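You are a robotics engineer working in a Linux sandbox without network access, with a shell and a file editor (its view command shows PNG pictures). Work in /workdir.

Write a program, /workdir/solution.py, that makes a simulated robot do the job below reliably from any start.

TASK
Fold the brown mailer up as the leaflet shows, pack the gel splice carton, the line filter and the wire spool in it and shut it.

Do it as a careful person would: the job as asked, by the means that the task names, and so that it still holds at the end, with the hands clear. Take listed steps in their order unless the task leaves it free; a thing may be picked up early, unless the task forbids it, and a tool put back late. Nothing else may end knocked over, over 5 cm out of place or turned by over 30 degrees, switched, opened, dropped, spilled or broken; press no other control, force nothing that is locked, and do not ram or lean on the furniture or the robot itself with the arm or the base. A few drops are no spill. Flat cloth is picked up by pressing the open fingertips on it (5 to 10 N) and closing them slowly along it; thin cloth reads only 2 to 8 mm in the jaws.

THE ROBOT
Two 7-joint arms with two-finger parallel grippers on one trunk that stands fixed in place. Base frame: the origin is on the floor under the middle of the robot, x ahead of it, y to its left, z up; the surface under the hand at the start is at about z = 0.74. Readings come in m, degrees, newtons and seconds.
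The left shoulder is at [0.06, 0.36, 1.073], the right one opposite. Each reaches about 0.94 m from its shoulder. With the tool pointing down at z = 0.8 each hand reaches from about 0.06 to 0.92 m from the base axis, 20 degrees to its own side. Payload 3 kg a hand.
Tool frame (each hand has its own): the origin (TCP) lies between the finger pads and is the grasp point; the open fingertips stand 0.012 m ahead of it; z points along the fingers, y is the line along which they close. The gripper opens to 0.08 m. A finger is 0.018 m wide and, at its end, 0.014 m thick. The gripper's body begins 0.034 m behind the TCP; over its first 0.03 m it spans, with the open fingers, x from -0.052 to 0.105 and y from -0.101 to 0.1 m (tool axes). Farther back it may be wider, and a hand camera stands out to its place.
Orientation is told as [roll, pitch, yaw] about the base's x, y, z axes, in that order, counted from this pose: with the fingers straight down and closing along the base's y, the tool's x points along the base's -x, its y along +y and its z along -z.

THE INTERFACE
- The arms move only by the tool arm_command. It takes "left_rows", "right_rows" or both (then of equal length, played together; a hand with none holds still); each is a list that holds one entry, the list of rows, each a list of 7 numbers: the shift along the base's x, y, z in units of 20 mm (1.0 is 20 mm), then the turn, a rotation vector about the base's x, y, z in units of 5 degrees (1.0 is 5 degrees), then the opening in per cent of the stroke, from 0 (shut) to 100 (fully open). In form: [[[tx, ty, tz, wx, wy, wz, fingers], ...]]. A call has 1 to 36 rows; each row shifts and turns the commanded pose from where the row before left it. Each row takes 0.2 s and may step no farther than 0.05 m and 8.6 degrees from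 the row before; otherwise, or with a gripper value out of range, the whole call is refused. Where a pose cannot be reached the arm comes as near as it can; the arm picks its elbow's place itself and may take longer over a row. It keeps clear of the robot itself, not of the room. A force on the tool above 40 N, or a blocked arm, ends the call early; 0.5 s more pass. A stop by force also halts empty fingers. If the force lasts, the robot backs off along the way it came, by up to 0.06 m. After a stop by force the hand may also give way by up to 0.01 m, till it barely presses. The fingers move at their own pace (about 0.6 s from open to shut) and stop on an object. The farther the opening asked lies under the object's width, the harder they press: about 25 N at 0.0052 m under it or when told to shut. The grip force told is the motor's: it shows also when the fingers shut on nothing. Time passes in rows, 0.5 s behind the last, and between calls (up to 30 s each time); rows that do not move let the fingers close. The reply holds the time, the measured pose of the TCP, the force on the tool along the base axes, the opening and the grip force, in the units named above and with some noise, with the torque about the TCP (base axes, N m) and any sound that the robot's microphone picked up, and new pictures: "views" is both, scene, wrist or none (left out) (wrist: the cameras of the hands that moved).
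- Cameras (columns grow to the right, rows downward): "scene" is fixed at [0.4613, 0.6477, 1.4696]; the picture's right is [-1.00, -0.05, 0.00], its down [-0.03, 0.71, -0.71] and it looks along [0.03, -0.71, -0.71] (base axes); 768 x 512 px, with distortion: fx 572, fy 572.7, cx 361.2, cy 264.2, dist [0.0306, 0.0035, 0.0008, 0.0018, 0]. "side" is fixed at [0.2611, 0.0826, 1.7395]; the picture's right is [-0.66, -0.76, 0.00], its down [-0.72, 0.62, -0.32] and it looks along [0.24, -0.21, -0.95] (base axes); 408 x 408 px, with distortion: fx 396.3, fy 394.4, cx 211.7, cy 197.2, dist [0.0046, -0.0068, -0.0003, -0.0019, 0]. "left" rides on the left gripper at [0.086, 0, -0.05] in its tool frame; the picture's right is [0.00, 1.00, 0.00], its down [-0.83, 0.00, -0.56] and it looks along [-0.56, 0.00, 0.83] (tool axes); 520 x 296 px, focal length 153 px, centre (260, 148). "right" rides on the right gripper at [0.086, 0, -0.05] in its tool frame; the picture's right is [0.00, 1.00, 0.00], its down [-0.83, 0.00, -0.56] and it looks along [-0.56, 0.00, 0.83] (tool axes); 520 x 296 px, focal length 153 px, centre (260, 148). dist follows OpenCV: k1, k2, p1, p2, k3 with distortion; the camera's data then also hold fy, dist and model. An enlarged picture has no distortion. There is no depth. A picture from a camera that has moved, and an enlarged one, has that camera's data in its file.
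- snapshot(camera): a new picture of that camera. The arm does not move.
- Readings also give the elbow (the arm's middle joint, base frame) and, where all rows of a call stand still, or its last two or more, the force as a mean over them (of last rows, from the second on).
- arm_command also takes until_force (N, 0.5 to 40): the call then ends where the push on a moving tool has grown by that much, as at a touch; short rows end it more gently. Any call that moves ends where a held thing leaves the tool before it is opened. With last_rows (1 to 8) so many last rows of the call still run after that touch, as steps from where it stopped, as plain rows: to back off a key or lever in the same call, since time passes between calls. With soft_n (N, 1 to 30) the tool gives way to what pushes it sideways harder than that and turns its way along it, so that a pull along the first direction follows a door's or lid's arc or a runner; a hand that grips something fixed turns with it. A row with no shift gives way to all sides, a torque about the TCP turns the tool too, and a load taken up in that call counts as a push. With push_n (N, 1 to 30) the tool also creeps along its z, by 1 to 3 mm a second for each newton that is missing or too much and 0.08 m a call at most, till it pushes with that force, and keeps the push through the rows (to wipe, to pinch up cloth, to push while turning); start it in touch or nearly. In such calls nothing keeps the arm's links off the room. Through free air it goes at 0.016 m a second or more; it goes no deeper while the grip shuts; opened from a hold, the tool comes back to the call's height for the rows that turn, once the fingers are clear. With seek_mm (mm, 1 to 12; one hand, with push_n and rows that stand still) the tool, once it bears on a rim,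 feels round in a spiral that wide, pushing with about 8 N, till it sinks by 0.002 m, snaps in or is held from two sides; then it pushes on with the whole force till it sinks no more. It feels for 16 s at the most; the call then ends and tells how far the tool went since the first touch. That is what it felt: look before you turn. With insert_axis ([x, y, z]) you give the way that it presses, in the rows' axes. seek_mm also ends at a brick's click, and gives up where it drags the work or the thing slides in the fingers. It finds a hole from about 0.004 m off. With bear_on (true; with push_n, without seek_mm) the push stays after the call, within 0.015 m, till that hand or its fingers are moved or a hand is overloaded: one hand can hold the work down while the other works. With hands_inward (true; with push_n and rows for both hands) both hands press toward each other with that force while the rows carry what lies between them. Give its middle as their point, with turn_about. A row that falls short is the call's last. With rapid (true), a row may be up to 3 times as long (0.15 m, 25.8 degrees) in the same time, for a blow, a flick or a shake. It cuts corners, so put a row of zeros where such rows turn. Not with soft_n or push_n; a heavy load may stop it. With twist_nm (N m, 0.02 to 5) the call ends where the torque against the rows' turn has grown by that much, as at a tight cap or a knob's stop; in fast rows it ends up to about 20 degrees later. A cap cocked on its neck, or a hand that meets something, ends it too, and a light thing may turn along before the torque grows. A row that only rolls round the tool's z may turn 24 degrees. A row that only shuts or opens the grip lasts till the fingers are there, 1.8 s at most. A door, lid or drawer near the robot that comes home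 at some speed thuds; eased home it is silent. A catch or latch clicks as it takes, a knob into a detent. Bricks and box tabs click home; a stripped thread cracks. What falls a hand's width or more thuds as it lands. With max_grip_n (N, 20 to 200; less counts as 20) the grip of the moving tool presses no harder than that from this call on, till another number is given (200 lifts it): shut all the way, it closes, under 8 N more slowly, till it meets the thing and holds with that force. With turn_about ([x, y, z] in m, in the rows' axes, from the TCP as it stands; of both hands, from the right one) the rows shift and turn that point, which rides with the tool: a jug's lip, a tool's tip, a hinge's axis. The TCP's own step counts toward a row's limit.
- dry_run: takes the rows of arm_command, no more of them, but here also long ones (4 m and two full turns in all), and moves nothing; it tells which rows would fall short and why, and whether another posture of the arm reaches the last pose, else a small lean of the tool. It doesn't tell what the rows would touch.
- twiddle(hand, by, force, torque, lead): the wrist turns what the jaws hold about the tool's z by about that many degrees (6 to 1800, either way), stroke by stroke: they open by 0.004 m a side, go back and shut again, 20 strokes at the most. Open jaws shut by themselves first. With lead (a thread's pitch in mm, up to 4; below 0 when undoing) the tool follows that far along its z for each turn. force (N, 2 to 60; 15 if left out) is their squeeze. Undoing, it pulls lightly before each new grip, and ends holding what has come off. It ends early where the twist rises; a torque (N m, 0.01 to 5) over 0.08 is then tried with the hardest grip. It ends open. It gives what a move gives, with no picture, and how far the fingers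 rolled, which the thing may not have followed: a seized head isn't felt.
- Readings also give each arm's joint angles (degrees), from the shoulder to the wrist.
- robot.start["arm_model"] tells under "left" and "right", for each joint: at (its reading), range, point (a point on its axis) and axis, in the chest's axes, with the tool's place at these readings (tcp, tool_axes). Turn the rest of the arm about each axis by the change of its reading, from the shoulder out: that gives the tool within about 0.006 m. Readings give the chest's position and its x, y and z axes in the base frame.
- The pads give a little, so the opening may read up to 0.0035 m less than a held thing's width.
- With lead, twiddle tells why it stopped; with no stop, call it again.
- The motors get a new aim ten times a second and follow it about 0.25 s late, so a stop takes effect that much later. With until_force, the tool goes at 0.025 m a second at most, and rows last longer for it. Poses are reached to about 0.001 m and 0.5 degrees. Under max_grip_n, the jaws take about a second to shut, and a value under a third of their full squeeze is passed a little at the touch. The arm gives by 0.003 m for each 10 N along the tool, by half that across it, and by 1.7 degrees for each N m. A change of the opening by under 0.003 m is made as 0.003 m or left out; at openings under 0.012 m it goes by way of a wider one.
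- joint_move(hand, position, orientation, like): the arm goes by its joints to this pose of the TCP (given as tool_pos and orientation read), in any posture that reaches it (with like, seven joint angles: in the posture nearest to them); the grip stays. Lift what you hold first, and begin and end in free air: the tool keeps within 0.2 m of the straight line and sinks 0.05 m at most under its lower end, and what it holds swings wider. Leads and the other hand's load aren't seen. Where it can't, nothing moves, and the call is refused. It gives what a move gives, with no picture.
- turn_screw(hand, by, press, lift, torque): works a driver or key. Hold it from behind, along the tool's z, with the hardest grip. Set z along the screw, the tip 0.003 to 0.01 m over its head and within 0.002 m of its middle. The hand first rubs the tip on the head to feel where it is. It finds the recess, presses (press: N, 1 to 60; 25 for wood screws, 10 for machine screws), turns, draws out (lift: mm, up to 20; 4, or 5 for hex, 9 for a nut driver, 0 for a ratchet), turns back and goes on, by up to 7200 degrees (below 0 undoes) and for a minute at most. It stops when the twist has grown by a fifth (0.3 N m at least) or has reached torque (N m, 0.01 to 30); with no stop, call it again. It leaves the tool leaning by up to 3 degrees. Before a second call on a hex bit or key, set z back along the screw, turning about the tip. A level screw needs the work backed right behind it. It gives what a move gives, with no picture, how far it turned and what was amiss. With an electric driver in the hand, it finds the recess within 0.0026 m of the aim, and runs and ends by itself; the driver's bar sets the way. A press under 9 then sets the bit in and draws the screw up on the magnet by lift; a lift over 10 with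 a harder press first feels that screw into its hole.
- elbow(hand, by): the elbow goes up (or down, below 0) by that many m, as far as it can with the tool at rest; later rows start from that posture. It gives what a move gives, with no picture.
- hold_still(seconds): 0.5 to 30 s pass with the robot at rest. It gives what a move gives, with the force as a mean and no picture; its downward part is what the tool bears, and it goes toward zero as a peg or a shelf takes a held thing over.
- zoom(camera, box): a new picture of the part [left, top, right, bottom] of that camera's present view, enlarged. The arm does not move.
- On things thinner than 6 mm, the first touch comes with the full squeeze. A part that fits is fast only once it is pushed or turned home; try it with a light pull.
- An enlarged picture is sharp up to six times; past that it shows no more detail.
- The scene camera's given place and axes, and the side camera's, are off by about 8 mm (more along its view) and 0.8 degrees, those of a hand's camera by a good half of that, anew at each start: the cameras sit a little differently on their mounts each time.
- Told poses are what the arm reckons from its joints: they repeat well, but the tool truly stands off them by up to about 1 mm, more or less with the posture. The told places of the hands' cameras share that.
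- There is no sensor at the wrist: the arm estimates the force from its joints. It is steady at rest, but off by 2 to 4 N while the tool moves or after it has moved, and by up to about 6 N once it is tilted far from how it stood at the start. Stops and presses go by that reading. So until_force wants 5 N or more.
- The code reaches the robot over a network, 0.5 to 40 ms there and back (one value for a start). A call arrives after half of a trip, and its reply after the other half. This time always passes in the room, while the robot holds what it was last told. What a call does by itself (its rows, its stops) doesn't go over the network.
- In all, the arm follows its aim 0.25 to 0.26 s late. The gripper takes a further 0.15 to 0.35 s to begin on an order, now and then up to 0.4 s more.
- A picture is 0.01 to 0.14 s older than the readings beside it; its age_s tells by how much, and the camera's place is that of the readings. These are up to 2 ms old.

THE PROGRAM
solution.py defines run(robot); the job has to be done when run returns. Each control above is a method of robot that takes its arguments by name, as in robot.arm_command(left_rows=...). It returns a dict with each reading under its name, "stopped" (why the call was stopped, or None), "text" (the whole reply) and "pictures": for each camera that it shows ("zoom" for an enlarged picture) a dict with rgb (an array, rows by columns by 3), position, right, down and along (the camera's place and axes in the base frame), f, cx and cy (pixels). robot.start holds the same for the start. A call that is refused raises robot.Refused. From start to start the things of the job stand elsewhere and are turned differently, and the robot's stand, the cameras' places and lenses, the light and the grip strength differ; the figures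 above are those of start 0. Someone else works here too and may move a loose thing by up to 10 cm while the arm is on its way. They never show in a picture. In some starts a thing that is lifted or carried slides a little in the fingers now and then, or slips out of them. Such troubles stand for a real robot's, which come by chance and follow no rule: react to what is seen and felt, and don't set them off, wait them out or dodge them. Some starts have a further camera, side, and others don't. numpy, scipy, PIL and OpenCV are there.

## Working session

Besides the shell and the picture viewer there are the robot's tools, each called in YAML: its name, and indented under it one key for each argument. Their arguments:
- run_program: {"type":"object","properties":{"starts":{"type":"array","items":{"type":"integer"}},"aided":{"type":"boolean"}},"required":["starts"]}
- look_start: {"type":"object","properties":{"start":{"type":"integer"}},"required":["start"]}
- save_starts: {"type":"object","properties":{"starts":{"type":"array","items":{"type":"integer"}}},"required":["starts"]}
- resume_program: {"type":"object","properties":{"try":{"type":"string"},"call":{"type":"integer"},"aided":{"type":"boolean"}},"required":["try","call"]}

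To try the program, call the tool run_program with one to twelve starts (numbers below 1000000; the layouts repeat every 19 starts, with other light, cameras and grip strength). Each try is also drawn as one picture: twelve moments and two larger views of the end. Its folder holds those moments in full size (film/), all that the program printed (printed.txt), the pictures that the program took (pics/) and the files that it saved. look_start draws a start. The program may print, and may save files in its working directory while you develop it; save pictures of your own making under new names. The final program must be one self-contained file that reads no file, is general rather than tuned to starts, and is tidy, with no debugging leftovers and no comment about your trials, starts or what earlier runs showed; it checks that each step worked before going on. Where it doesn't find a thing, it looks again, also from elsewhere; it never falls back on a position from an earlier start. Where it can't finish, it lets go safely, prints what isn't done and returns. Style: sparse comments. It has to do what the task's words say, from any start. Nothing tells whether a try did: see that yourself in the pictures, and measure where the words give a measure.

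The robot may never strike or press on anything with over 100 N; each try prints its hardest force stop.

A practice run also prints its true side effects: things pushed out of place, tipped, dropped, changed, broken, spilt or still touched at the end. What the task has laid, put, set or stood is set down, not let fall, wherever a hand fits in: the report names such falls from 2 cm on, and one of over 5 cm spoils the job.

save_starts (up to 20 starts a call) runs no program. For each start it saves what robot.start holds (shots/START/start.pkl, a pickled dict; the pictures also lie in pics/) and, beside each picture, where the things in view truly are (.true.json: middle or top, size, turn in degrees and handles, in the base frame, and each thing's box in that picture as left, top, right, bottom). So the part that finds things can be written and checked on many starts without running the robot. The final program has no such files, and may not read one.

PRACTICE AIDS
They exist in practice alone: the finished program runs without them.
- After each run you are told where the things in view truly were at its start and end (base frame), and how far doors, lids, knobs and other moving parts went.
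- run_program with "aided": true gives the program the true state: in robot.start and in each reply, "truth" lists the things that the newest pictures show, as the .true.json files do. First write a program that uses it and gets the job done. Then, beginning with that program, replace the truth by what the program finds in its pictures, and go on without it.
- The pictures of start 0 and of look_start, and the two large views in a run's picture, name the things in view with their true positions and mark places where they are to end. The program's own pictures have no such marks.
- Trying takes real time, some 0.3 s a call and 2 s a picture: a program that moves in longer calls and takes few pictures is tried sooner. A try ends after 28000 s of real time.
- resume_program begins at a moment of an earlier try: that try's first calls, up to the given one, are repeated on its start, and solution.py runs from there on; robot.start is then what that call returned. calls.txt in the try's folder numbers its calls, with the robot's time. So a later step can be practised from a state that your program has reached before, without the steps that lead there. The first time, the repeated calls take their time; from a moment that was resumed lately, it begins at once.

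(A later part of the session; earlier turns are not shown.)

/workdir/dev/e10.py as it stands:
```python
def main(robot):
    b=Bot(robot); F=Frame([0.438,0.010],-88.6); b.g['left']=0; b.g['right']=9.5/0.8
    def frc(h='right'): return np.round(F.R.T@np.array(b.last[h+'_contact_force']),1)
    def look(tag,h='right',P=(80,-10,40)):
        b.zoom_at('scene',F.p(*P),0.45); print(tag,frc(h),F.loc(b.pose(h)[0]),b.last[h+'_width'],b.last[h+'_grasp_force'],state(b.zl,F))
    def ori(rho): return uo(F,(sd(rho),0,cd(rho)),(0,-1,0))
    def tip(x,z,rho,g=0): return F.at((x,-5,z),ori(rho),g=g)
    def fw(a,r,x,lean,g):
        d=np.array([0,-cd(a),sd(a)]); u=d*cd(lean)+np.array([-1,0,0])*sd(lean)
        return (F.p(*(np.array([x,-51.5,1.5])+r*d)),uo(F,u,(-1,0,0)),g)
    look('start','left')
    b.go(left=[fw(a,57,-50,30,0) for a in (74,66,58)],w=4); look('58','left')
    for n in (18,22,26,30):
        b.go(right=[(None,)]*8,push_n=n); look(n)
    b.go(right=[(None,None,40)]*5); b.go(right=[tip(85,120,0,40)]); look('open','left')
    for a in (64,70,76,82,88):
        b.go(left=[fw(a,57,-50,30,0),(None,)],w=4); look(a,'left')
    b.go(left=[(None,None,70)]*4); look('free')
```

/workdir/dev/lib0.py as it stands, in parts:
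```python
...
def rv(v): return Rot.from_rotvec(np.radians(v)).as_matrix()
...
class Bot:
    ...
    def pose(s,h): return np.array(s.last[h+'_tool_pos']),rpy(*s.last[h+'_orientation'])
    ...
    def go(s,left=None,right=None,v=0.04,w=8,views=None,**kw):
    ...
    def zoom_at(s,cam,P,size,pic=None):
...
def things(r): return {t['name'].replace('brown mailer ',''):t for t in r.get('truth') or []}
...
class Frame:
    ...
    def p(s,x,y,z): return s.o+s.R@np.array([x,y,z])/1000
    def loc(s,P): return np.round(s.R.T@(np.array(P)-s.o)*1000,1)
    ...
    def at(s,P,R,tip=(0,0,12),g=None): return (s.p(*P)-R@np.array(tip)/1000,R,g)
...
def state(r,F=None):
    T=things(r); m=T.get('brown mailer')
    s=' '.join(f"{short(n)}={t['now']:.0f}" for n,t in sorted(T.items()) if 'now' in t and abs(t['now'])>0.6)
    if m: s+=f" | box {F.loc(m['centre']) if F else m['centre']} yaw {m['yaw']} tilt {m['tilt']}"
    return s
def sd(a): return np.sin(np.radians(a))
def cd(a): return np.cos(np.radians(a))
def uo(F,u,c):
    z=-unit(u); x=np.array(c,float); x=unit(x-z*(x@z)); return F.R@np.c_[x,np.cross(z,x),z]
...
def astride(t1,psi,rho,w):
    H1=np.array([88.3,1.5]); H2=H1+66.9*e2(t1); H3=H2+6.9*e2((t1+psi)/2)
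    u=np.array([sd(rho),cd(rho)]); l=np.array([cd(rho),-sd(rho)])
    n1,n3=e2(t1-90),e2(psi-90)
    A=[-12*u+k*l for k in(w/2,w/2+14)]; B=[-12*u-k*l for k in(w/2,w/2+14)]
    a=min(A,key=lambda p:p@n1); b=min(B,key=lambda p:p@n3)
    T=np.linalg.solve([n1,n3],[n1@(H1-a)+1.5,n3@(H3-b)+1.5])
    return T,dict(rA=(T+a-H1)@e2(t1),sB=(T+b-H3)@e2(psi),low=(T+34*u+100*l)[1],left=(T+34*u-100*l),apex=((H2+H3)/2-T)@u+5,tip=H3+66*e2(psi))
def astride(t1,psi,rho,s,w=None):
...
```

resume_program:
  try: "021_start4"
  call: 94
  aided: true

```text
start 4: the program ran to its end; ended at 136 s after 13 calls; force stops 0; side effects: mailer front is still touched; mailer right roll is still touched; picture: runs/022_start4/film.png
truly, at the start (base frame, m): brown mailer middle [0.464, 0.012, 0.741], turned -88.0 degrees; gel splice carton middle [0.421, -0.313, 0.748], turned -17.0 degrees; brown mailer inside top [0.468, 0.012, 0.743], turned -88.0 degrees; line filter middle [0.62, -0.296, 0.749], turned -141.0 degrees; wire spool middle [0.692, 0.205, 0.748], turned -13.0 degrees; brown mailer left lid wing middle [0.629, 0.118, 0.741], turned to 0.0 degrees (shut 90.0, open 0.0); brown mailer left back ear middle [0.544, 0.122, 0.741], turned to 0.0 degrees (shut 90.0, open 0.0); brown mailer right inner wall middle [0.469, -0.183, 0.741], turned to -0.0 degrees (shut 90.0, open 0.0); brown mailer left inner wall middle [0.458, 0.207, 0.741], turned to -0.0 degrees (shut 90.0, open 0.0); brown mailer left wall top middle [0.459, 0.171, 0.741], turned to -0.0 degrees (shut 90.0, open 0.0); brown mailer lid middle [0.632, 0.017, 0.741], turned to -0.0 degrees (shut 90.0, open 0.0); leaflet middle [0.918, 0.078, 0.873], turned -87.0 degrees; brown mailer left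 outer wall middle [0.46, 0.134, 0.741], turned to -0.0 degrees (shut 90.0, open 0.0); brown mailer tuck flap middle [0.712, 0.019, 0.741], turned to -0.0 degrees (shut 90.0, open 0.0); brown mailer right wall top middle [0.468, -0.147, 0.741], turned to -0.0 degrees (shut 90.0, open 0.0); splice tray middle [0.685, 0.475, 0.745], turned -1.0 degrees
truly, at the end (base frame, m): brown mailer middle [0.428, 0.019, 0.75], turned -81.0 degrees; gel splice carton middle [0.421, -0.313, 0.748], turned -17.0 degrees; brown mailer inside top [0.432, 0.02, 0.753], turned -81.0 degrees; line filter middle [0.62, -0.296, 0.749], turned -141.0 degrees; wire spool middle [0.692, 0.205, 0.748], turned -13.0 degrees; brown mailer right inner wall middle [0.436, -0.063, 0.784], turned to 102.1 degrees (shut 90.0, open 0.0); brown mailer right outer wall middle [0.438, -0.07, 0.782], turned to 89.6 degrees (shut 90.0, open 0.0); brown mailer right front ear middle [0.403, -0.071, 0.779], turned to 89.8 degrees (shut 90.0, open 0.0); brown mailer right wall top middle [0.432, -0.068, 0.816], turned to 77.1 degrees (shut 90.0, open 0.0); brown mailer front wall middle [0.368, 0.009, 0.775], turned to 80.8 degrees (shut 90.0, open 0.0); brown mailer left front ear middle [0.351, 0.115, 0.776], turned to -0.0 degrees (shut 90.0, open 0.0); brown mailer right back ear middle [0.527, -0.074, 0.76], turned to 1.1 degrees (shut 90.0, open 0.0); brown mailer left outer wall middle [0.409, 0.14, 0.753], turned to 0.5 degrees (shut 90.0, open 0.0); brown mailer back wall middle [0.511, 0.032, 0.762], turned to -0.2 degrees (shut 90.0, open 0.0); brown mailer left wall top middle [0.403, 0.176, 0.755], turned to 1.2 degrees (shut 90.0, open 0.0); brown mailer left back ear middle [0.493, 0.138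, 0.765], turned to 1.3 degrees (shut 90.0, open 0.0)
truly, parts that move: brown mailer left lid wing turns from 90 (shut) to 0 (open) degrees: 0 at the start, 0 to 0 on the way, 0 at the end; brown mailer left back ear turns from 90 (shut) to 0 (open) degrees: 0 at the start, 0 to 1.3 on the way, 1.3 at the end; brown mailer right inner wall turns from 90 (shut) to 0 (open) degrees: -0 at the start, -0 to 109.2 on the way, 102.1 at the end; brown mailer left inner wall turns from 90 (shut) to 0 (open) degrees: -0 at the start, -0 to -0 on the way, -0 at the end; brown mailer left wall top turns from 90 (shut) to 0 (open) degrees: -0 at the start, -0 to 1.2 on the way, 1.2 at the end; brown mailer lid turns from 90 (shut) to 0 (open) degrees: -0 at the start, -0 to -0 on the way, -0 at the end; brown mailer left outer wall turns from 90 (shut) to 0 (open) degrees: -0 at the start, -0 to 0.6 on the way, 0.5 at the end; brown mailer tuck flap turns from 90 (shut) to 0 (open) degrees: -0 at the start, -0 to -0 on the way, -0 at the end
start [ 0.8  0.7 -0.3] [-51.  -59.   48.6] 0.0026 39.3 FW=82 LBE=1 LWT=1 RFE=90 RIW=102 ROW=90 RWT=79 | box [0. 0. 2.] yaw -88.0 tilt 0
   !! heard: click
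58 [ 6.1 12.3 -1.5] [-48.8 -77.8  49.2] 0.0101 38.9 FW=81 LBE=1 LWT=1 RBE=1 RFE=89 RIW=101 ROW=90 RWT=79 | box [ -5.3 -11.9   4. ] yaw -82.0 tilt 2
18 [-5.3 -9.2 18.2] [80.4 -6.7 38.8] 0.0106 19.5 FW=81 LBE=1 LWT=1 RBE=1 RFE=89 RIW=101 ROW=90 RWT=79 | box [ -5.3 -11.9   4. ] yaw -82.0 tilt 2
22 [ -4.2 -11.9  21.7] [80.3 -6.5 38.5] 0.0106 20.0 FW=81 LBE=1 LWT=1 RBE=1 RFE=89 RIW=101 ROW=90 RWT=79 | box [ -5.3 -11.9   4. ] yaw -81.0 tilt 2
26 [ -4.4 -10.8  25.6] [80.4 -6.4 38.4] 0.0106 19.8 FW=81 LBE=1 LWT=1 RBE=1 RFE=89 RIW=101 ROW=90 RWT=79 | box [ -5.3 -11.9   4. ] yaw -81.0 tilt 2
30 [ -3.5 -12.3  31.1] [80.1 -6.2 38.1] 0.0108 20.6 FW=81 LBE=1 LWT=1 RBE=1 RFE=89 RIW=102 ROW=90 RWT=79 | box [ -5.3 -12.9   4. ] yaw -81.0 tilt 1
   !! right hand out of reach, approached as far as the arm can: row 1 (row 1: the arm can't take that pose from this posture; short by 0.0 m and 4.0 degrees)
ABORT
```

```bash
cd /workdir; python3 - <<'EOF'
s=open('dev/e10.py').read()
s=s.replace("""    for n in (18,22,26,30):
""","""    b.go(right=[tip(84.5,28,0,9.5/0.8)]+[(None,)]*6); look('w9.5')
    for n in (14,18,22,28):
""").replace("b.g['right']=9.5/0.8","b.g['right']=20/0.8")
s=s.replace("""    for a in (64,70,76,82,88):
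        b.go(left=[fw(a,57,-50,30,0),(None,)],w=4); look(a,'left')
""","""    for a in (64,70,76,82,88):
        b.go(left=[fw(a,57,-50,30,0),(None,)],w=4); look(a,'left')
""")
open('dev/e10.py','w').write(s)
EOF
cat dev/lib0.py dev/e10.py > solution.py
```

```text
(no output)
```

resume_program:
  try: "021_start4"
  call: 89
  aided: true

```text
start 4: the program ran to its end; ended at 143 s after 29 calls; force stops 0; side effects: none; picture: runs/023_start4/film.png
truly, at the start (base frame, m): brown mailer middle [0.464, 0.012, 0.741], turned -88.0 degrees; gel splice carton middle [0.421, -0.313, 0.748], turned -17.0 degrees; brown mailer inside top [0.468, 0.012, 0.743], turned -88.0 degrees; line filter middle [0.62, -0.296, 0.749], turned -141.0 degrees; wire spool middle [0.692, 0.205, 0.748], turned -13.0 degrees; brown mailer left lid wing middle [0.629, 0.118, 0.741], turned to 0.0 degrees (shut 90.0, open 0.0); brown mailer left back ear middle [0.544, 0.122, 0.741], turned to 0.0 degrees (shut 90.0, open 0.0); brown mailer right inner wall middle [0.469, -0.183, 0.741], turned to -0.0 degrees (shut 90.0, open 0.0); brown mailer left inner wall middle [0.458, 0.207, 0.741], turned to -0.0 degrees (shut 90.0, open 0.0); brown mailer left wall top middle [0.459, 0.171, 0.741], turned to -0.0 degrees (shut 90.0, open 0.0); brown mailer lid middle [0.632, 0.017, 0.741], turned to -0.0 degrees (shut 90.0, open 0.0); leaflet middle [0.918, 0.078, 0.873], turned -87.0 degrees; brown mailer left outer wall middle [0.46, 0.134, 0.741], turned to -0.0 degrees (shut 90.0, open 0.0); brown mailer tuck flap middle [0.712, 0.019, 0.741], turned to -0.0 degrees (shut 90.0, open 0.0); brown mailer right wall top middle [0.468, -0.147, 0.741], turned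 to -0.0 degrees (shut 90.0, open 0.0); splice tray middle [0.685, 0.475, 0.745], turned -1.0 degrees
truly, at the end (base frame, m): brown mailer middle [0.44, 0.012, 0.742], turned -88.0 degrees; gel splice carton middle [0.421, -0.313, 0.748], turned -17.0 degrees; brown mailer inside top [0.444, 0.012, 0.743], turned -88.0 degrees; line filter middle [0.62, -0.296, 0.749], turned -141.0 degrees; wire spool middle [0.692, 0.205, 0.748], turned -13.0 degrees; brown mailer front wall middle [0.375, 0.01, 0.772], turned to 66.7 degrees (shut 90.0, open 0.0); brown mailer right inner wall middle [0.444, -0.091, 0.81], turned to 66.3 degrees (shut 90.0, open 0.0); brown mailer left front ear middle [0.371, 0.117, 0.771], turned to -0.0 degrees (shut 90.0, open 0.0); brown mailer right wall top middle [0.445, -0.121, 0.794], turned to 44.3 degrees (shut 90.0, open 0.0); brown mailer right front ear middle [0.399, -0.079, 0.78], turned to 77.8 degrees (shut 90.0, open 0.0); brown mailer right outer wall middle [0.444, -0.099, 0.766], turned to 47.3 degrees (shut 90.0, open 0.0); brown mailer left outer wall middle [0.435, 0.134, 0.742], turned to 0.1 degrees (shut 90.0, open 0.0); brown mailer left wall top middle [0.434, 0.171, 0.742], turned to 0.8 degrees (shut 90.0, open 0.0); brown mailer right back ear middle [0.527, -0.092, 0.742], turned to 1.2 degrees (shut 90.0, open 0.0); brown mailer back wall middle [0.525, 0.015, 0.741], turned to 0.0 degrees (shut 90.0, open 0.0); brown mailer left back ear middle [0.519, 0.123, 0.742], turned to 1.2 degrees (shut 90.0, open 0.0)
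truly, parts that move: brown mailer left lid wing turns from 90 (shut) to 0 (open) degrees: 0 at the start, 0 to 0 on the way, 0 at the end; brown mailer left back ear turns from 90 (shut) to 0 (open) degrees: 0 at the start, 0 to 1.3 on the way, 1.2 at the end; brown mailer right inner wall turns from 90 (shut) to 0 (open) degrees: -0 at the start, -0 to 111.9 on the way, 66.3 at the end; brown mailer left inner wall turns from 90 (shut) to 0 (open) degrees: -0 at the start, -0 to -0 on the way, -0 at the end; brown mailer left wall top turns from 90 (shut) to 0 (open) degrees: -0 at the start, -0 to 1.2 on the way, 0.8 at the end; brown mailer lid turns from 90 (shut) to 0 (open) degrees: -0 at the start, -0 to -0 on the way, -0 at the end; brown mailer left outer wall turns from 90 (shut) to 0 (open) degrees: -0 at the start, -0 to 0.6 on the way, 0.1 at the end; brown mailer tuck flap turns from 90 (shut) to 0 (open) degrees: -0 at the start, -0 to -0 on the way, -0 at the end
start [3.5 0.4 3.3] [-50.  -58.7  48.5] 0.0026 39.3 FW=82 LBE=1 LWT=1 RFE=89 RIW=86 ROW=89 RWT=82 | box [0. 0. 1.] yaw -88.0 tilt 0
58 [ 9.  10.5  0.8] [-48.8 -79.1  49.5] 0.0068 38.9 BW=-1 FW=81 LBE=1 LWT=1 RFE=89 RIW=90 ROW=89 RWT=79 | box [-4.2 -9.9 11. ] yaw -84.0 tilt 8
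w9.5 [-7.9 -9.9 16.4] [81.4 -7.3 45.5] 0.0134 19.6 BW=-1 FW=80 LBE=1 LWT=1 RFE=89 RIW=105 ROW=90 RWT=70 | box [-3.2 -9.9 10. ] yaw -84.0 tilt 7
14 [ -6.  -10.   14.5] [82.2 -7.  45.6] 0.0117 13.4 BW=-1 FW=79 LBE=1 LWT=1 RFE=89 RIW=109 ROW=90 RWT=70 | box [-3.2 -9.9  9. ] yaw -84.0 tilt 7
18 [ -6.3 -10.6  17.4] [82.1 -6.7 45.4] 0.011 10.5 BW=-1 FW=79 LBE=1 LWT=1 RFE=89 RIW=110 ROW=90 RWT=69 | box [-3.2 -9.9  9. ] yaw -84.0 tilt 7
22 [-6.2 -9.7 21.7] [81.9 -6.5 45.2] 0.0108 10.1 BW=-1 FW=79 LBE=1 LWT=1 RFE=90 RIW=112 ROW=90 RWT=68 | box [ -4.3 -10.9   9. ] yaw -84.0 tilt 6
28 [-7.4 -7.3 27.2] [81.2 -4.9 43.3] 0.0108 9.6 BW=-1 FW=79 LBE=1 LWT=1 RFE=90 RIW=112 ROW=90 RWT=68 | box [ -4.3 -10.9   7. ] yaw -83.0 tilt 5
open [0.2 0.7 1.4] [-51.2 -81.9  49.1] 0.0026 38.8 FW=58 LWT=1 RBE=2 RFE=78 RIW=67 ROW=51 RWT=44 | box [-5.1 -2.9  7. ] yaw -86.0 tilt 3
64 [ 0.9 -0.7  0.3] [-50.9 -76.7  51.9] 0.0026 38.6 FW=64 LWT=1 RBE=2 RFE=78 RIW=66 ROW=51 RWT=44 | box [-5.1 -2.9  7. ] yaw -87.0 tilt 3
70 [ 0.7  0.3 -0.2] [-51.2 -71.2  54.8] 0.0026 39.2 FW=70 LWT=1 RBE=3 RFE=78 RIW=66 ROW=51 RWT=44 | box [-4.  -1.9  8. ] yaw -87.0 tilt 4
76 [ 1.2 -1.2  0.6] [-51.4 -65.8  56.5] 0.0026 39.1 FW=76 LWT=1 RBE=3 RFE=78 RIW=66 ROW=51 RWT=44 | box [-5.  -0.9  8. ] yaw -87.0 tilt 4
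82 [ 0.4 -1.1  0.1] [-52.  -59.4  57.2] 0.0026 39.6 FW=82 LBE=1 LWT=1 RBE=4 RFE=79 RIW=66 ROW=48 RWT=44 | box [-5.  -0.9  7. ] yaw -88.0 tilt 4
88 [ 0.4 -0.9 -0.2] [-51.5 -54.1  58.1] 0.0026 38.9 FW=88 LBE=1 LWT=1 RBE=4 RFE=84 RIW=66 ROW=47 RWT=44 | box [-4.   0.1  7. ] yaw -88.0 tilt 4
free [ 0.4 -1.  -0.3] [ 89.4  -7.1 128.4] 0.0319 0.0 FW=67 LBE=1 LWT=1 RBE=1 RFE=78 RIW=66 ROW=47 RWT=44 | box [-2.  2.  2.] yaw -88.0 tilt 0
```

```bash
cd /workdir; sed -n '48,68p' runs/019_start4/calls.txt | tr '\n' ';'; cat > dev/e11.py <<'EOF'
A=62
def main(robot):
    b=Bot(robot); F=Frame([0.438,0.011],-88.4); b.g['left']=0
    def frc(h='right'): return np.round(F.R.T@np.array(b.last[h+'_contact_force']),1)
    def look(tag,h='right',P=(80,-10,40)):
        b.zoom_at('scene',F.p(*P),0.45); print(tag,frc(h),F.loc(b.pose(h)[0]),b.last[h+'_width'],b.last[h+'_grasp_force'],state(b.zl,F))
    def ori(rho): return uo(F,(sd(rho),0,cd(rho)),(0,-1,0))
    def tip(x,z,rho,g=0): return F.at((x,-5,z),ori(rho),g=g)
    def st(*a):
        T,w,d=astride(*a); return (F.p(T[0],-5,T[1]),ori(a[2]),float(np.clip(w/0.8,0,100)))
    p0,Q0=b.cmd['left']
    def fw(a):
        M=F.R@rv([82-a,0,0])@F.R.T; c=F.p(0,-51.5,1.5); return (c+M@(p0-c),M@Q0)
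    b.go(left=[fw(a) for a in np.linspace(82,A,4)[1:]],w=4); look('fw','left')
    for a in [(53,120,45,54,70),(60,140,52,54),(70,160,50,52),(80,178,44,50),(86,195,35,48),(88,212,26,45),(90,230,18,42),(90,250,10,40),(90,262,4,38)]:
        b.go(right=[st(*a),(None,),(None,)],v=0.01,w=4)
        if a[1] in (195,230,262): look(a)
    b.go(right=[tip(84.5,28,0,9.5/0.8)]+[(None,)]*6); look('w9.5')
    for n in (14,20,28):
        b.go(right=[(None,)]*8,push_n=n); look(n)
    b.go(right=[(None,None,25)]*5); look('open','left')
    for a in range(A+4,91,4):
        b.go(left=[fw(a),(None,)],w=4); look(a,'left')
    b.go(left=[(None,None,70)]*4); look('free')
EOF
cat dev/lib0.py dev/e11.py > solution.py
```

```text
48 93.0 s arm_command;49 94.4 s arm_command;50 94.5 s snapshot;51 94.5 s zoom;52 95.6 s arm_command;53 95.6 s snapshot;54 95.7 s zoom;55 97.4 s arm_command;56 97.4 s snapshot;57 97.4 s zoom;58 98.9 s arm_command;59 99.0 s snapshot;60 99.0 s zoom;61 100.5 s arm_command;62 100.5 s snapshot;63 100.5 s zoom;64 102.1 s arm_command;65 102.1 s snapshot;66 102.1 s zoom;67 103.8 s arm_command;68 103.8 s snapshot;
```

resume_program:
  try: "019_start4"
  call: 61
  aided: true

```text
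start 4: the program ran to its end; ended at 116 s after 14 calls; force stops 0; side effects: mailer front is still touched; mailer right side is still touched; mailer right inner is still touched; picture: runs/024_start4/film.png
truly, at the start (base frame, m): brown mailer middle [0.464, 0.012, 0.741], turned -88.0 degrees; gel splice carton middle [0.421, -0.313, 0.748], turned -17.0 degrees; brown mailer inside top [0.468, 0.012, 0.743], turned -88.0 degrees; line filter middle [0.62, -0.296, 0.749], turned -141.0 degrees; wire spool middle [0.692, 0.205, 0.748], turned -13.0 degrees; brown mailer left lid wing middle [0.629, 0.118, 0.741], turned to 0.0 degrees (shut 90.0, open 0.0); brown mailer left back ear middle [0.544, 0.122, 0.741], turned to 0.0 degrees (shut 90.0, open 0.0); brown mailer right inner wall middle [0.469, -0.183, 0.741], turned to -0.0 degrees (shut 90.0, open 0.0); brown mailer left inner wall middle [0.458, 0.207, 0.741], turned to -0.0 degrees (shut 90.0, open 0.0); brown mailer left wall top middle [0.459, 0.171, 0.741], turned to -0.0 degrees (shut 90.0, open 0.0); brown mailer lid middle [0.632, 0.017, 0.741], turned to -0.0 degrees (shut 90.0, open 0.0); leaflet middle [0.918, 0.078, 0.873], turned -87.0 degrees; brown mailer left outer wall middle [0.46, 0.134, 0.741], turned to -0.0 degrees (shut 90.0, open 0.0); brown mailer tuck flap middle [0.712, 0.019, 0.741], turned to -0.0 degrees (shut 90.0, open 0.0); brown mailer right wall top middle [0.468, -0.147, 0.741], turned to -0.0 degrees (shut 90.0, open 0.0); splice tray middle [0.685, 0.475, 0.745], turned -1.0 degrees
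truly, at the end (base frame, m): brown mailer middle [0.438, 0.013, 0.741], turned -88.0 degrees; gel splice carton middle [0.421, -0.313, 0.748], turned -17.0 degrees; brown mailer inside top [0.442, 0.013, 0.743], turned -88.0 degrees; line filter middle [0.62, -0.296, 0.749], turned -141.0 degrees; wire spool middle [0.692, 0.205, 0.748], turned -13.0 degrees; brown mailer right outer wall middle [0.442, -0.076, 0.775], turned to 88.8 degrees (shut 90.0, open 0.0); brown mailer right inner wall middle [0.441, -0.063, 0.778], turned to 87.3 degrees (shut 90.0, open 0.0); brown mailer right wall top middle [0.442, -0.073, 0.809], turned to 81.3 degrees (shut 90.0, open 0.0); brown mailer right front ear middle [0.395, -0.074, 0.78], turned to 88.8 degrees (shut 90.0, open 0.0); brown mailer front wall middle [0.371, 0.01, 0.771], turned to 62.1 degrees (shut 90.0, open 0.0); brown mailer left front ear middle [0.367, 0.118, 0.77], turned to -0.0 degrees (shut 90.0, open 0.0); brown mailer right back ear middle [0.526, -0.091, 0.742], turned to 0.5 degrees (shut 90.0, open 0.0); brown mailer left outer wall middle [0.433, 0.135, 0.742], turned to 0.6 degrees (shut 90.0, open 0.0); brown mailer back wall middle [0.523, 0.017, 0.741], turned to -0.0 degrees (shut 90.0, open 0.0); brown mailer left wall top middle [0.431, 0.172, 0.742], turned to 1.2 degrees (shut 90.0, open 0.0); brown mailer left inner wall middle [0.429, 0.208, 0.743], turned to -0.0 degrees (shut 90.0, open 0.0)
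truly, parts that move: brown mailer left lid wing turns from 90 (shut) to 0 (open) degrees: 0 at the start, 0 to 0 on the way, 0 at the end; brown mailer left back ear turns from 90 (shut) to 0 (open) degrees: 0 at the start, 0 to 1.8 on the way, 1.4 at the end; brown mailer right inner wall turns from 90 (shut) to 0 (open) degrees: -0 at the start, -0 to 87.3 on the way, 87.3 at the end; brown mailer left inner wall turns from 90 (shut) to 0 (open) degrees: -0 at the start, -0 to -0 on the way, -0 at the end; brown mailer left wall top turns from 90 (shut) to 0 (open) degrees: -0 at the start, -0 to 2 on the way, 1.2 at the end; brown mailer lid turns from 90 (shut) to 0 (open) degrees: -0 at the start, -0 to -0 on the way, -0 at the end; brown mailer left outer wall turns from 90 (shut) to 0 (open) degrees: -0 at the start, -0 to 2.9 on the way, 0.6 at the end; brown mailer tuck flap turns from 90 (shut) to 0 (open) degrees: -0 at the start, -0 to -0 on the way, -0 at the end
fw [-0.9  1.1  1.1] [-50.9 -74.3  43.4] 0.0026 38.9 FW=62 LOW=1 LWT=1 RFE=78 RIW=12 ROW=38 RWT=51 | box [-1.  0.  2.] yaw -87.0 tilt 0
(86, 195, 35, 48) [ 1.9 -1.   2.9] [73.  -5.6 54.1] 0.0625 1.1 FW=62 LWT=1 RFE=95 RIW=26 ROW=87 RWT=80 | box [-1.  0.  2.] yaw -87.0 tilt 0
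(90, 230, 18, 42) [ 2.6 -0.4  1.5] [75.2 -6.6 45. ] 0.0383 2.1 FW=62 LWT=1 RFE=88 RIW=55 ROW=88 RWT=84 | box [-1.  0.  2.] yaw -88.0 tilt 0
   !! right hand out of reach, approached as far as the arm can: row 1 (row 1: the arm would meet the other arm; short by 0.001 m and 3.0 degrees)
ABORT
```

```bash
cd /workdir; tail -8 runs/024_start4/calls.txt | tr '\n' ';'; cat > dev/e11.py <<'EOF'
def main(robot):
    b=Bot(robot); F=Frame([0.438,0.013],-88.2); b.g['left']=0
    def frc(h='right'): return np.round(F.R.T@np.array(b.last[h+'_contact_force']),1)
    def look(tag,h='right',P=(80,-10,40)):
        b.zoom_at('scene',F.p(*P),0.45); print(tag,frc(h),F.loc(b.pose(h)[0]),b.last[h+'_width'],b.last[h+'_grasp_force'],state(b.zl,F))
    def ori(rho): return uo(F,(sd(rho),0,cd(rho)),(0,-1,0))
    def tip(x,z,rho,g=0): return F.at((x,-5,z),ori(rho),g=g)
    def st(*a):
        T,w,d=astride(*a); return (F.p(T[0],-5,T[1]),ori(a[2]),float(np.clip(w/0.8,0,100)))
    def fw(a,r,x,lean,g):
        d=np.array([0,-cd(a),sd(a)]); u=d*cd(lean)+np.array([-1,0,0])*sd(lean)
        return (F.p(*(np.array([x,-51.5,1.5])+r*d)),uo(F,u,(-1,0,0)),g)
    b.go(left=[(None,None,30)]*4); b.go(left=[fw(66,58,-72,42,30)]); look('rel')
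    for a in [(90,250,10,40),(90,262,4,38)]:
        b.go(right=[st(*a),(None,),(None,)],v=0.01,w=4)
    look('262')
    b.go(right=[tip(84.5,28,0,9.5/0.8)]+[(None,)]*6); look('w9.5')
    for n in (14,20,28):
        b.go(right=[(None,)]*8,push_n=n); look(n)
    b.go(right=[(None,None,25)]*5); look('open','left')
    b.go(right=[(None,None,0)]*5); look('shut','left')
    b.go(left=[(None,None,0)]*4)
    for a in range(70,91,4):
        b.go(left=[fw(a,58,-72,42,0),(None,)],w=4); look(a,'left')
    b.go(left=[(None,None,70)]*4,right=[(None,None,40)]*4); look('free')
EOF
cat dev/lib0.py dev/e11.py > solution.py
```

```text
68 108.3 s arm_command;69 109.8 s arm_command;70 109.8 s zoom;71 111.9 s arm_command;72 113.2 s arm_command;73 113.2 s zoom;74 114.5 s arm_command;75 115.7 s arm_command;
```

resume_program:
  try: "024_start4"
  call: 72
  aided: true

```text
start 4: the program ran to its end; ended at 141 s after 34 calls; force stops 0; side effects: mailer right roll is still touched; picture: runs/025_start4/film.png
truly, at the start (base frame, m): brown mailer middle [0.464, 0.012, 0.741], turned -88.0 degrees; gel splice carton middle [0.421, -0.313, 0.748], turned -17.0 degrees; brown mailer inside top [0.468, 0.012, 0.743], turned -88.0 degrees; line filter middle [0.62, -0.296, 0.749], turned -141.0 degrees; wire spool middle [0.692, 0.205, 0.748], turned -13.0 degrees; brown mailer left lid wing middle [0.629, 0.118, 0.741], turned to 0.0 degrees (shut 90.0, open 0.0); brown mailer left back ear middle [0.544, 0.122, 0.741], turned to 0.0 degrees (shut 90.0, open 0.0); brown mailer right inner wall middle [0.469, -0.183, 0.741], turned to -0.0 degrees (shut 90.0, open 0.0); brown mailer left inner wall middle [0.458, 0.207, 0.741], turned to -0.0 degrees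 (shut 90.0, open 0.0); brown mailer left wall top middle [0.459, 0.171, 0.741], turned to -0.0 degrees (shut 90.0, open 0.0); brown mailer lid middle [0.632, 0.017, 0.741], turned to -0.0 degrees (shut 90.0, open 0.0); leaflet middle [0.918, 0.078, 0.873], turned -87.0 degrees; brown mailer left outer wall middle [0.46, 0.134, 0.741], turned to -0.0 degrees (shut 90.0, open 0.0); brown mailer tuck flap middle [0.712, 0.019, 0.741], turned to -0.0 degrees (shut 90.0, open 0.0); brown mailer right wall top middle [0.468, -0.147, 0.741], turned to -0.0 degrees (shut 90.0, open 0.0); splice tray middle [0.685, 0.475, 0.745], turned -1.0 degrees
truly, at the end (base frame, m): brown mailer middle [0.452, 0.013, 0.741], turned -94.0 degrees; gel splice carton middle [0.421, -0.313, 0.748], turned -17.0 degrees; brown mailer inside top [0.456, 0.012, 0.743], turned -94.0 degrees; line filter middle [0.62, -0.296, 0.749], turned -141.0 degrees; wire spool middle [0.692, 0.205, 0.748], turned -13.0 degrees; brown mailer right inner wall middle [0.447, -0.069, 0.778], turned to 103.1 degrees (shut 90.0, open 0.0); brown mailer right outer wall middle [0.447, -0.076, 0.775], turned to 89.2 degrees (shut 90.0, open 0.0); brown mailer right wall top middle [0.447, -0.073, 0.809], turned to 76.1 degrees (shut 90.0, open 0.0); brown mailer right front ear middle [0.402, -0.07, 0.78], turned to 89.1 degrees (shut 90.0, open 0.0); brown mailer left front ear middle [0.394, 0.124, 0.77], turned to -0.0 degrees (shut 90.0, open 0.0); brown mailer front wall middle [0.387, 0.017, 0.771], turned to 64.5 degrees (shut 90.0, open 0.0); brown mailer right back ear middle [0.529, -0.1, 0.742], turned to 0.5 degrees (shut 90.0, open 0.0); brown mailer left outer wall middle [0.46, 0.134, 0.742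], turned to 0.3 degrees (shut 90.0, open 0.0); brown mailer left wall top middle [0.462, 0.171, 0.742], turned to 0.6 degrees (shut 90.0, open 0.0); brown mailer back wall middle [0.537, 0.007, 0.742], turned to -0.0 degrees (shut 90.0, open 0.0); brown mailer left inner wall middle [0.465, 0.207, 0.742], turned to -0.1 degrees (shut 90.0, open 0.0)
truly, parts that move: brown mailer left lid wing turns from 90 (shut) to 0 (open) degrees: 0 at the start, 0 to 0 on the way, 0 at the end; brown mailer left back ear turns from 90 (shut) to 0 (open) degrees: 0 at the start, 0 to 1.4 on the way, 1.4 at the end; brown mailer right inner wall turns from 90 (shut) to 0 (open) degrees: -0 at the start, -0 to 105.5 on the way, 103.1 at the end; brown mailer left inner wall turns from 90 (shut) to 0 (open) degrees: -0 at the start, -0.1 to -0 on the way, -0.1 at the end; brown mailer left wall top turns from 90 (shut) to 0 (open) degrees: -0 at the start, -0 to 1.2 on the way, 0.6 at the end; brown mailer lid turns from 90 (shut) to 0 (open) degrees: -0 at the start, -0 to -0 on the way, -0 at the end; brown mailer left outer wall turns from 90 (shut) to 0 (open) degrees: -0 at the start, -0 to 0.7 on the way, 0.3 at the end; brown mailer tuck flap turns from 90 (shut) to 0 (open) degrees: -0 at the start, -0 to -0 on the way, -0 at the end
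rel [ 3.6 -1.7  2.4] [77.4 -6.8 44.6] 0.0383 0.8 FW=62 LWT=1 RFE=88 RIW=56 ROW=88 RWT=84 | box [ 1. -0.  2.] yaw -88.0 tilt 0
262 [ 0.5 -1.3  0. ] [82.5 -4.8 43.3] 0.0165 7.2 FW=62 LWT=1 RFE=89 RIW=89 ROW=89 RWT=80 | box [0.1 2.  2. ] yaw -88.0 tilt 0
STOP stopped in row 4 (right hand): the held thing left the tool; the comma
w9.5 [-0.4 -0.8 -0.2] [83.6 -5.3 39.3] 0.0123 0.0 FW=62 RFE=89 RIW=106 ROW=89 RWT=74 | box [-0.9  2.   2. ] yaw -88.0 tilt 0
14 [ 2.4 -2.8 14.4] [83.3 -4.3 37.3] 0.0097 4.0 FW=62 RFE=89 RIW=102 ROW=89 RWT=78 | box [-1.9  3.1  1. ] yaw -88.0 tilt 0
20 [ 2.6 -3.8 19.8] [83.2 -4.2 37.1] 0.0099 4.3 FW=62 RFE=89 RIW=101 ROW=89 RWT=79 | box [-1.9  3.1  1. ] yaw -89.0 tilt 0
28 [ 4.  -6.4 28.9] [83.1 -4.  37. ] 0.0099 4.3 FW=62 RFE=89 RIW=100 ROW=89 RWT=80 | box [-1.9  3.1  1. ] yaw -89.0 tilt 0
open [ 1.2 -1.5 -1.1] [-71.7 -75.   53.4] 0.0238 0.0 FW=62 RFE=89 RIW=102 ROW=89 RWT=77 | box [-1.9  3.1  1. ] yaw -88.0 tilt 0
shut [ 1.2 -1.4 -1.1] [-71.8 -75.   53.4] 0.0238 0.1 FW=62 RFE=89 RIW=103 ROW=89 RWT=77 | box [-1.9  3.1  1. ] yaw -88.0 tilt 0
70 [-0.4 -5.2  1.7] [-72.  -72.3  55.1] 0.0037 39.3 BW=1 FW=62 RFE=89 RIW=103 ROW=89 RWT=77 | box [-1.8  5.1  2. ] yaw -89.0 tilt 1
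74 [-0.8 -5.6  0.8] [-72.7 -69.   56.2] 0.0051 39.1 BW=1 FW=63 RFE=89 RIW=103 ROW=89 RWT=77 | box [-1.8  7.1  3. ] yaw -90.0 tilt 1
78 [-2.4 -7.3  1.1] [-73.1 -65.1  57.2] 0.0062 38.7 BW=1 FW=63 RFE=89 RIW=103 ROW=89 RWT=78 | box [-0.7  9.   3. ] yaw -91.0 tilt 1
82 [-3.8 -7.9  0.8] [-73.  -61.7  57.9] 0.0077 39.7 BW=1 FW=64 RFE=89 RIW=103 ROW=89 RWT=78 | box [ 0.3 10.   3. ] yaw -91.0 tilt 1
86 [-4.4 -8.1  1.1] [-73.7 -58.   58.1] 0.0088 38.9 BW=2 FW=64 RFE=89 RIW=103 ROW=89 RWT=78 | box [ 0.4 12.   3. ] yaw -92.0 tilt 2
90 [ -6.1 -11.3   3.3] [-73.9 -54.6  58.6] 0.0101 39.4 BW=2 FW=64 RFE=89 RIW=103 ROW=89 RWT=78 | box [ 1.4 14.   3. ] yaw -93.0 tilt 1
free [1.8 0.  3.9] [83.  -2.9 37.6] 0.0326 0.0 FW=64 RFE=89 RIW=103 ROW=89 RWT=76 | box [ 0.4 14.   1. ] yaw -94.0 tilt 0
```

```bash
cd /workdir; sed -n '28,42p' runs/018_start4/calls.txt | tr '\n' ';'; cat > dev/e12.py <<'EOF'
def main(robot):
    b=Bot(robot); F=Frame([0.4435,0.011],-88.4); b.g['left']=0
    def frc(h='right'): return np.round(F.R.T@np.array(b.last[h+'_contact_force']),1)
    def look(tag,h='left',P=(40,-10,40)):
        b.zoom_at('scene',F.p(*P),0.45); print(tag,frc(h),b.last[h+'_ft_torque'],F.loc(b.pose(h)[0]),b.last[h+'_width'],things(b.zl)['front wall']['now'],state(b.zl,F))
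    def fw(a,r,x,lean,g):
        d=np.array([0,-cd(a),sd(a)]); u=d*cd(lean)+np.array([-1,0,0])*sd(lean)
        return (F.p(*(np.array([x,-51.5,1.5])+r*d)),uo(F,u,(-1,0,0)),g)
    a0=55
    for t in (5,30,30,0,0):
        b.go(left=[fw(a,60,-40,0,0) for a in list(range(a0+5,130,6))+[130]]); look('over')
        if t: robot.hold_still(seconds=t); b.last=robot.hold_still(seconds=0.5); look(t)
        b.go(left=[fw(a,60,-40,0,0) for a in list(range(124,72,-6))+[74]]); b.go(left=[(None,None,50)]*3); look('rel')
        a0=int(things(b.zl)['front wall']['now'])
        b.go(left=[fw(a0,60,-40,0,50)]); b.go(left=[(None,None,0)]*3)
EOF
cat dev/lib0.py dev/e12.py > solution.py
```

```text
28 58.8 s zoom;29 61.6 s arm_command;30 65.8 s arm_command;31 67.5 s arm_command;32 67.5 s snapshot;33 67.5 s zoom;34 70.7 s arm_command;35 70.8 s snapshot;36 70.8 s zoom;37 73.3 s arm_command;38 75.2 s arm_command;39 75.3 s snapshot;40 75.3 s zoom;41 78.0 s arm_command;42 79.5 s arm_command;
```

resume_program:
  try: "018_start4"
  call: 31
  aided: true

```text
start 4: the program ran to its end; ended at 184 s after 45 calls; force stops 0; side effects: mailer front is still touched; picture: runs/026_start4/film.png
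truly, at the start (base frame, m): brown mailer middle [0.464, 0.012, 0.741], turned -88.0 degrees; gel splice carton middle [0.421, -0.313, 0.748], turned -17.0 degrees; brown mailer inside top [0.468, 0.012, 0.743], turned -88.0 degrees; line filter middle [0.62, -0.296, 0.749], turned -141.0 degrees; wire spool middle [0.692, 0.205, 0.748], turned -13.0 degrees; brown mailer left lid wing middle [0.629, 0.118, 0.741], turned to 0.0 degrees (shut 90.0, open 0.0); brown mailer left back ear middle [0.544, 0.122, 0.741], turned to 0.0 degrees (shut 90.0, open 0.0); brown mailer right inner wall middle [0.469, -0.183, 0.741], turned to -0.0 degrees (shut 90.0, open 0.0); brown mailer left inner wall middle [0.458, 0.207, 0.741], turned to -0.0 degrees (shut 90.0, open 0.0); brown mailer left wall top middle [0.459, 0.171, 0.741], turned to -0.0 degrees (shut 90.0, open 0.0); brown mailer lid middle [0.632, 0.017, 0.741], turned to -0.0 degrees (shut 90.0, open 0.0); leaflet middle [0.918, 0.078, 0.873], turned -87.0 degrees; brown mailer left outer wall middle [0.46, 0.134, 0.741], turned to -0.0 degrees (shut 90.0, open 0.0); brown mailer tuck flap middle [0.712, 0.019, 0.741], turned to -0.0 degrees (shut 90.0, open 0.0); brown mailer right wall top middle [0.468, -0.147, 0.741], turned to -0.0 degrees (shut 90.0, open 0.0); splice tray middle [0.685, 0.475, 0.745], turned -1.0 degrees
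truly, at the end (base frame, m): brown mailer middle [0.441, 0.011, 0.742], turned -88.0 degrees; gel splice carton middle [0.421, -0.313, 0.748], turned -17.0 degrees; brown mailer inside top [0.445, 0.011, 0.743], turned -88.0 degrees; line filter middle [0.62, -0.296, 0.749], turned -141.0 degrees; wire spool middle [0.692, 0.205, 0.748], turned -13.0 degrees; brown mailer front wall middle [0.381, 0.009, 0.774], turned to 74.7 degrees (shut 90.0, open 0.0); brown mailer left front ear middle [0.378, 0.116, 0.772], turned to 0.0 degrees (shut 90.0, open 0.0); brown mailer left outer wall middle [0.438, 0.133, 0.742], turned to 0.2 degrees (shut 90.0, open 0.0); brown mailer left wall top middle [0.436, 0.169, 0.742], turned to -0.0 degrees (shut 90.0, open 0.0); brown mailer right front ear middle [0.385, -0.099, 0.772], turned to 0.0 degrees (shut 90.0, open 0.0); brown mailer back wall middle [0.526, 0.013, 0.742], turned to -0.0 degrees (shut 90.0, open 0.0); brown mailer left back ear middle [0.522, 0.121, 0.742], turned to 0.3 degrees (shut 90.0, open 0.0); brown mailer left inner wall middle [0.435, 0.205, 0.742], turned to -0.0 degrees (shut 90.0, open 0.0); brown mailer right outer wall middle [0.445, -0.111, 0.742], turned to 0.1 degrees (shut 90.0, open 0.0); brown mailer right inner wall middle [0.447, -0.184, 0.742], turned to -0.0 degrees (shut 90.0, open 0.0); brown mailer right wall top middle [0.446, -0.148, 0.742], turned to -0.0 degrees (shut 90.0, open 0.0)
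truly, parts that move: brown mailer left lid wing turns from 90 (shut) to 0 (open) degrees: 0 at the start, 0 to 0 on the way, 0 at the end; brown mailer left back ear turns from 90 (shut) to 0 (open) degrees: 0 at the start, 0 to 0.3 on the way, 0.3 at the end; brown mailer right inner wall turns from 90 (shut) to 0 (open) degrees: -0 at the start, -0 to -0 on the way, -0 at the end; brown mailer left inner wall turns from 90 (shut) to 0 (open) degrees: -0 at the start, -0 to -0 on the way, -0 at the end; brown mailer left wall top turns from 90 (shut) to 0 (open) degrees: -0 at the start, -0 to -0 on the way, -0 at the end; brown mailer lid turns from 90 (shut) to 0 (open) degrees: -0 at the start, -0 to -0 on the way, 0 at the end; brown mailer left outer wall turns from 90 (shut) to 0 (open) degrees: -0 at the start, -0 to 0.3 on the way, 0.2 at the end; brown mailer tuck flap turns from 90 (shut) to 0 (open) degrees: -0 at the start, -0 to -0 on the way, -0 at the end
over [1.1 0.3 1.8] [0.31, -0.5, -0.17] [-40.8 -13.9  44.4] 0.0026 129.6 BW=1 FW=130 | box [-0.9  2.5  2. ] yaw -88.0 tilt 1
5 [1.2 0.6 1.7] [0.32, -0.5, -0.19] [-40.8 -13.8  44.2] 0.0026 129.7 FW=130 | box [-0.9  2.5  2. ] yaw -88.0 tilt 1
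rel [ 0.4  0.3 -0.2] [0.18, -0.05, -0.04] [-40.5 -68.8  55.7] 0.0396 74.1 FW=74 | box [-0.1 -2.5  2. ] yaw -88.0 tilt 0
over [-0.1 -0.4  2.3] [0.29, -0.35, -0.04] [-40.7 -13.6  44.3] 0.0026 130.6 FW=131 | box [-1.   1.5  1. ] yaw -88.0 tilt 0
30 [ 0.3 -0.1  2.7] [0.31, -0.35, -0.02] [-40.5 -13.6  44.2] 0.0026 130.7 FW=131 | box [0.  1.5 1. ] yaw -88.0 tilt 0
rel [ 0.3  0.1 -0.3] [0.1, -0.08, 0.16] [-40.  -68.9  56.1] 0.0396 74.7 FW=75 | box [-0.1 -2.5  2. ] yaw -88.0 tilt 0
over [ 0.7 -0.8  2.9] [0.32, -0.73, -0.1] [-40.3 -14.   44.4] 0.0026 130.7 FW=131 | box [0.  0.5 1. ] yaw -88.0 tilt 0
30 [ 0.9 -1.5  2.7] [0.36, -0.7, -0.16] [-40.2 -14.   44.5] 0.0026 130.7 FW=131 | box [0.  0.5 1. ] yaw -88.0 tilt 0
rel [-0.5  0.6  0.2] [0.04, -0.08, -0.14] [-40.  -69.3  56.7] 0.0396 74.6 FW=75 | box [-0.1 -2.5  2. ] yaw -88.0 tilt 0
over [ 1.4 -0.   4. ] [0.34, -0.51, -0.12] [-40.2 -14.1  44.9] 0.0026 130.8 FW=131 | box [0.  0.5 1. ] yaw -89.0 tilt 0
rel [0.8 0.3 0.7] [0.26, -0.06, -0.01] [-40.1 -69.6  57. ] 0.0396 74.7 FW=75 | box [-0.1 -2.5  2. ] yaw -88.0 tilt 0
over [ 1.5 -0.8  3.3] [0.35, -0.18, 0.04] [-40.  -13.8  45.2] 0.0026 130.9 FW=131 | box [0.  0.5 1. ] yaw -89.0 tilt 0
rel [ 0.8 -0.1  0.7] [0.14, 0.06, 0.11] [-39.7 -69.5  57.5] 0.0396 74.7 FW=75 | box [-0.1 -2.5  2. ] yaw -88.0 tilt 0
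```

```bash
cd /workdir; cat > dev/e11.py <<'EOF'
def main(robot):
    b=Bot(robot); F=Frame([0.438,0.013],-88.2); b.g['left']=0
    def frc(h='right'): return np.round(F.R.T@np.array(b.last[h+'_contact_force']),1)
    def look(tag,h='right',P=(80,-10,40)):
        b.zoom_at('scene',F.p(*P),0.45); print(tag,frc(h),F.loc(b.pose(h)[0]),b.last[h+'_width'],b.last[h+'_grasp_force'],state(b.zl,F))
    def ori(rho): return uo(F,(sd(rho),0,cd(rho)),(0,-1,0))
    def tip(x,z,rho,g=0): return F.at((x,-5,z),ori(rho),g=g)
    def st(*a):
        T,w,d=astride(*a); return (F.p(T[0],-5,T[1]),ori(a[2]),float(np.clip(w/0.8,0,100)))
    def fw(a,r,x,lean,g):
        d=np.array([0,-cd(a),sd(a)]); u=d*cd(lean)+np.array([-1,0,0])*sd(lean)
        return (F.p(*(np.array([x,-50.5,1.5])+r*d)),uo(F,u,(-1,0,0)),g)
    b.go(left=[(None,None,30)]*4); b.go(left=[fw(63,58,-72,42,30)]); look('rel')
    for a in [(90,250,10,40),(90,262,4,38)]:
        b.go(right=[st(*a),(None,),(None,)],v=0.01,w=4)
    b.go(right=[tip(83.5,30,0,12/0.8)]+[(None,)]*6); look('w12')
    b.go(left=[(None,None,0)]*4)
    for a in (56,62,68,74,80,86,90):
        b.go(left=[fw(a,58,-72,42,0),(None,)],w=4); look(a,'left')
    b.go(left=[(None,None,50)]*4); look('let go','left')
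    b.go(right=[tip(84.5,28,0,20/0.8)]+[(None,)]*4); look('w20')
    b.go(right=[tip(84.5,28,0,9.5/0.8)]+[(None,)]*6); look('w9.5')
    for n in (14,20,28):
        b.go(right=[(None,)]*8,push_n=n); look(n)
    b.go(right=[(None,None,40)]*4); look('free')
EOF
cat dev/lib0.py dev/e11.py > solution.py
```

```text
(no output)
```

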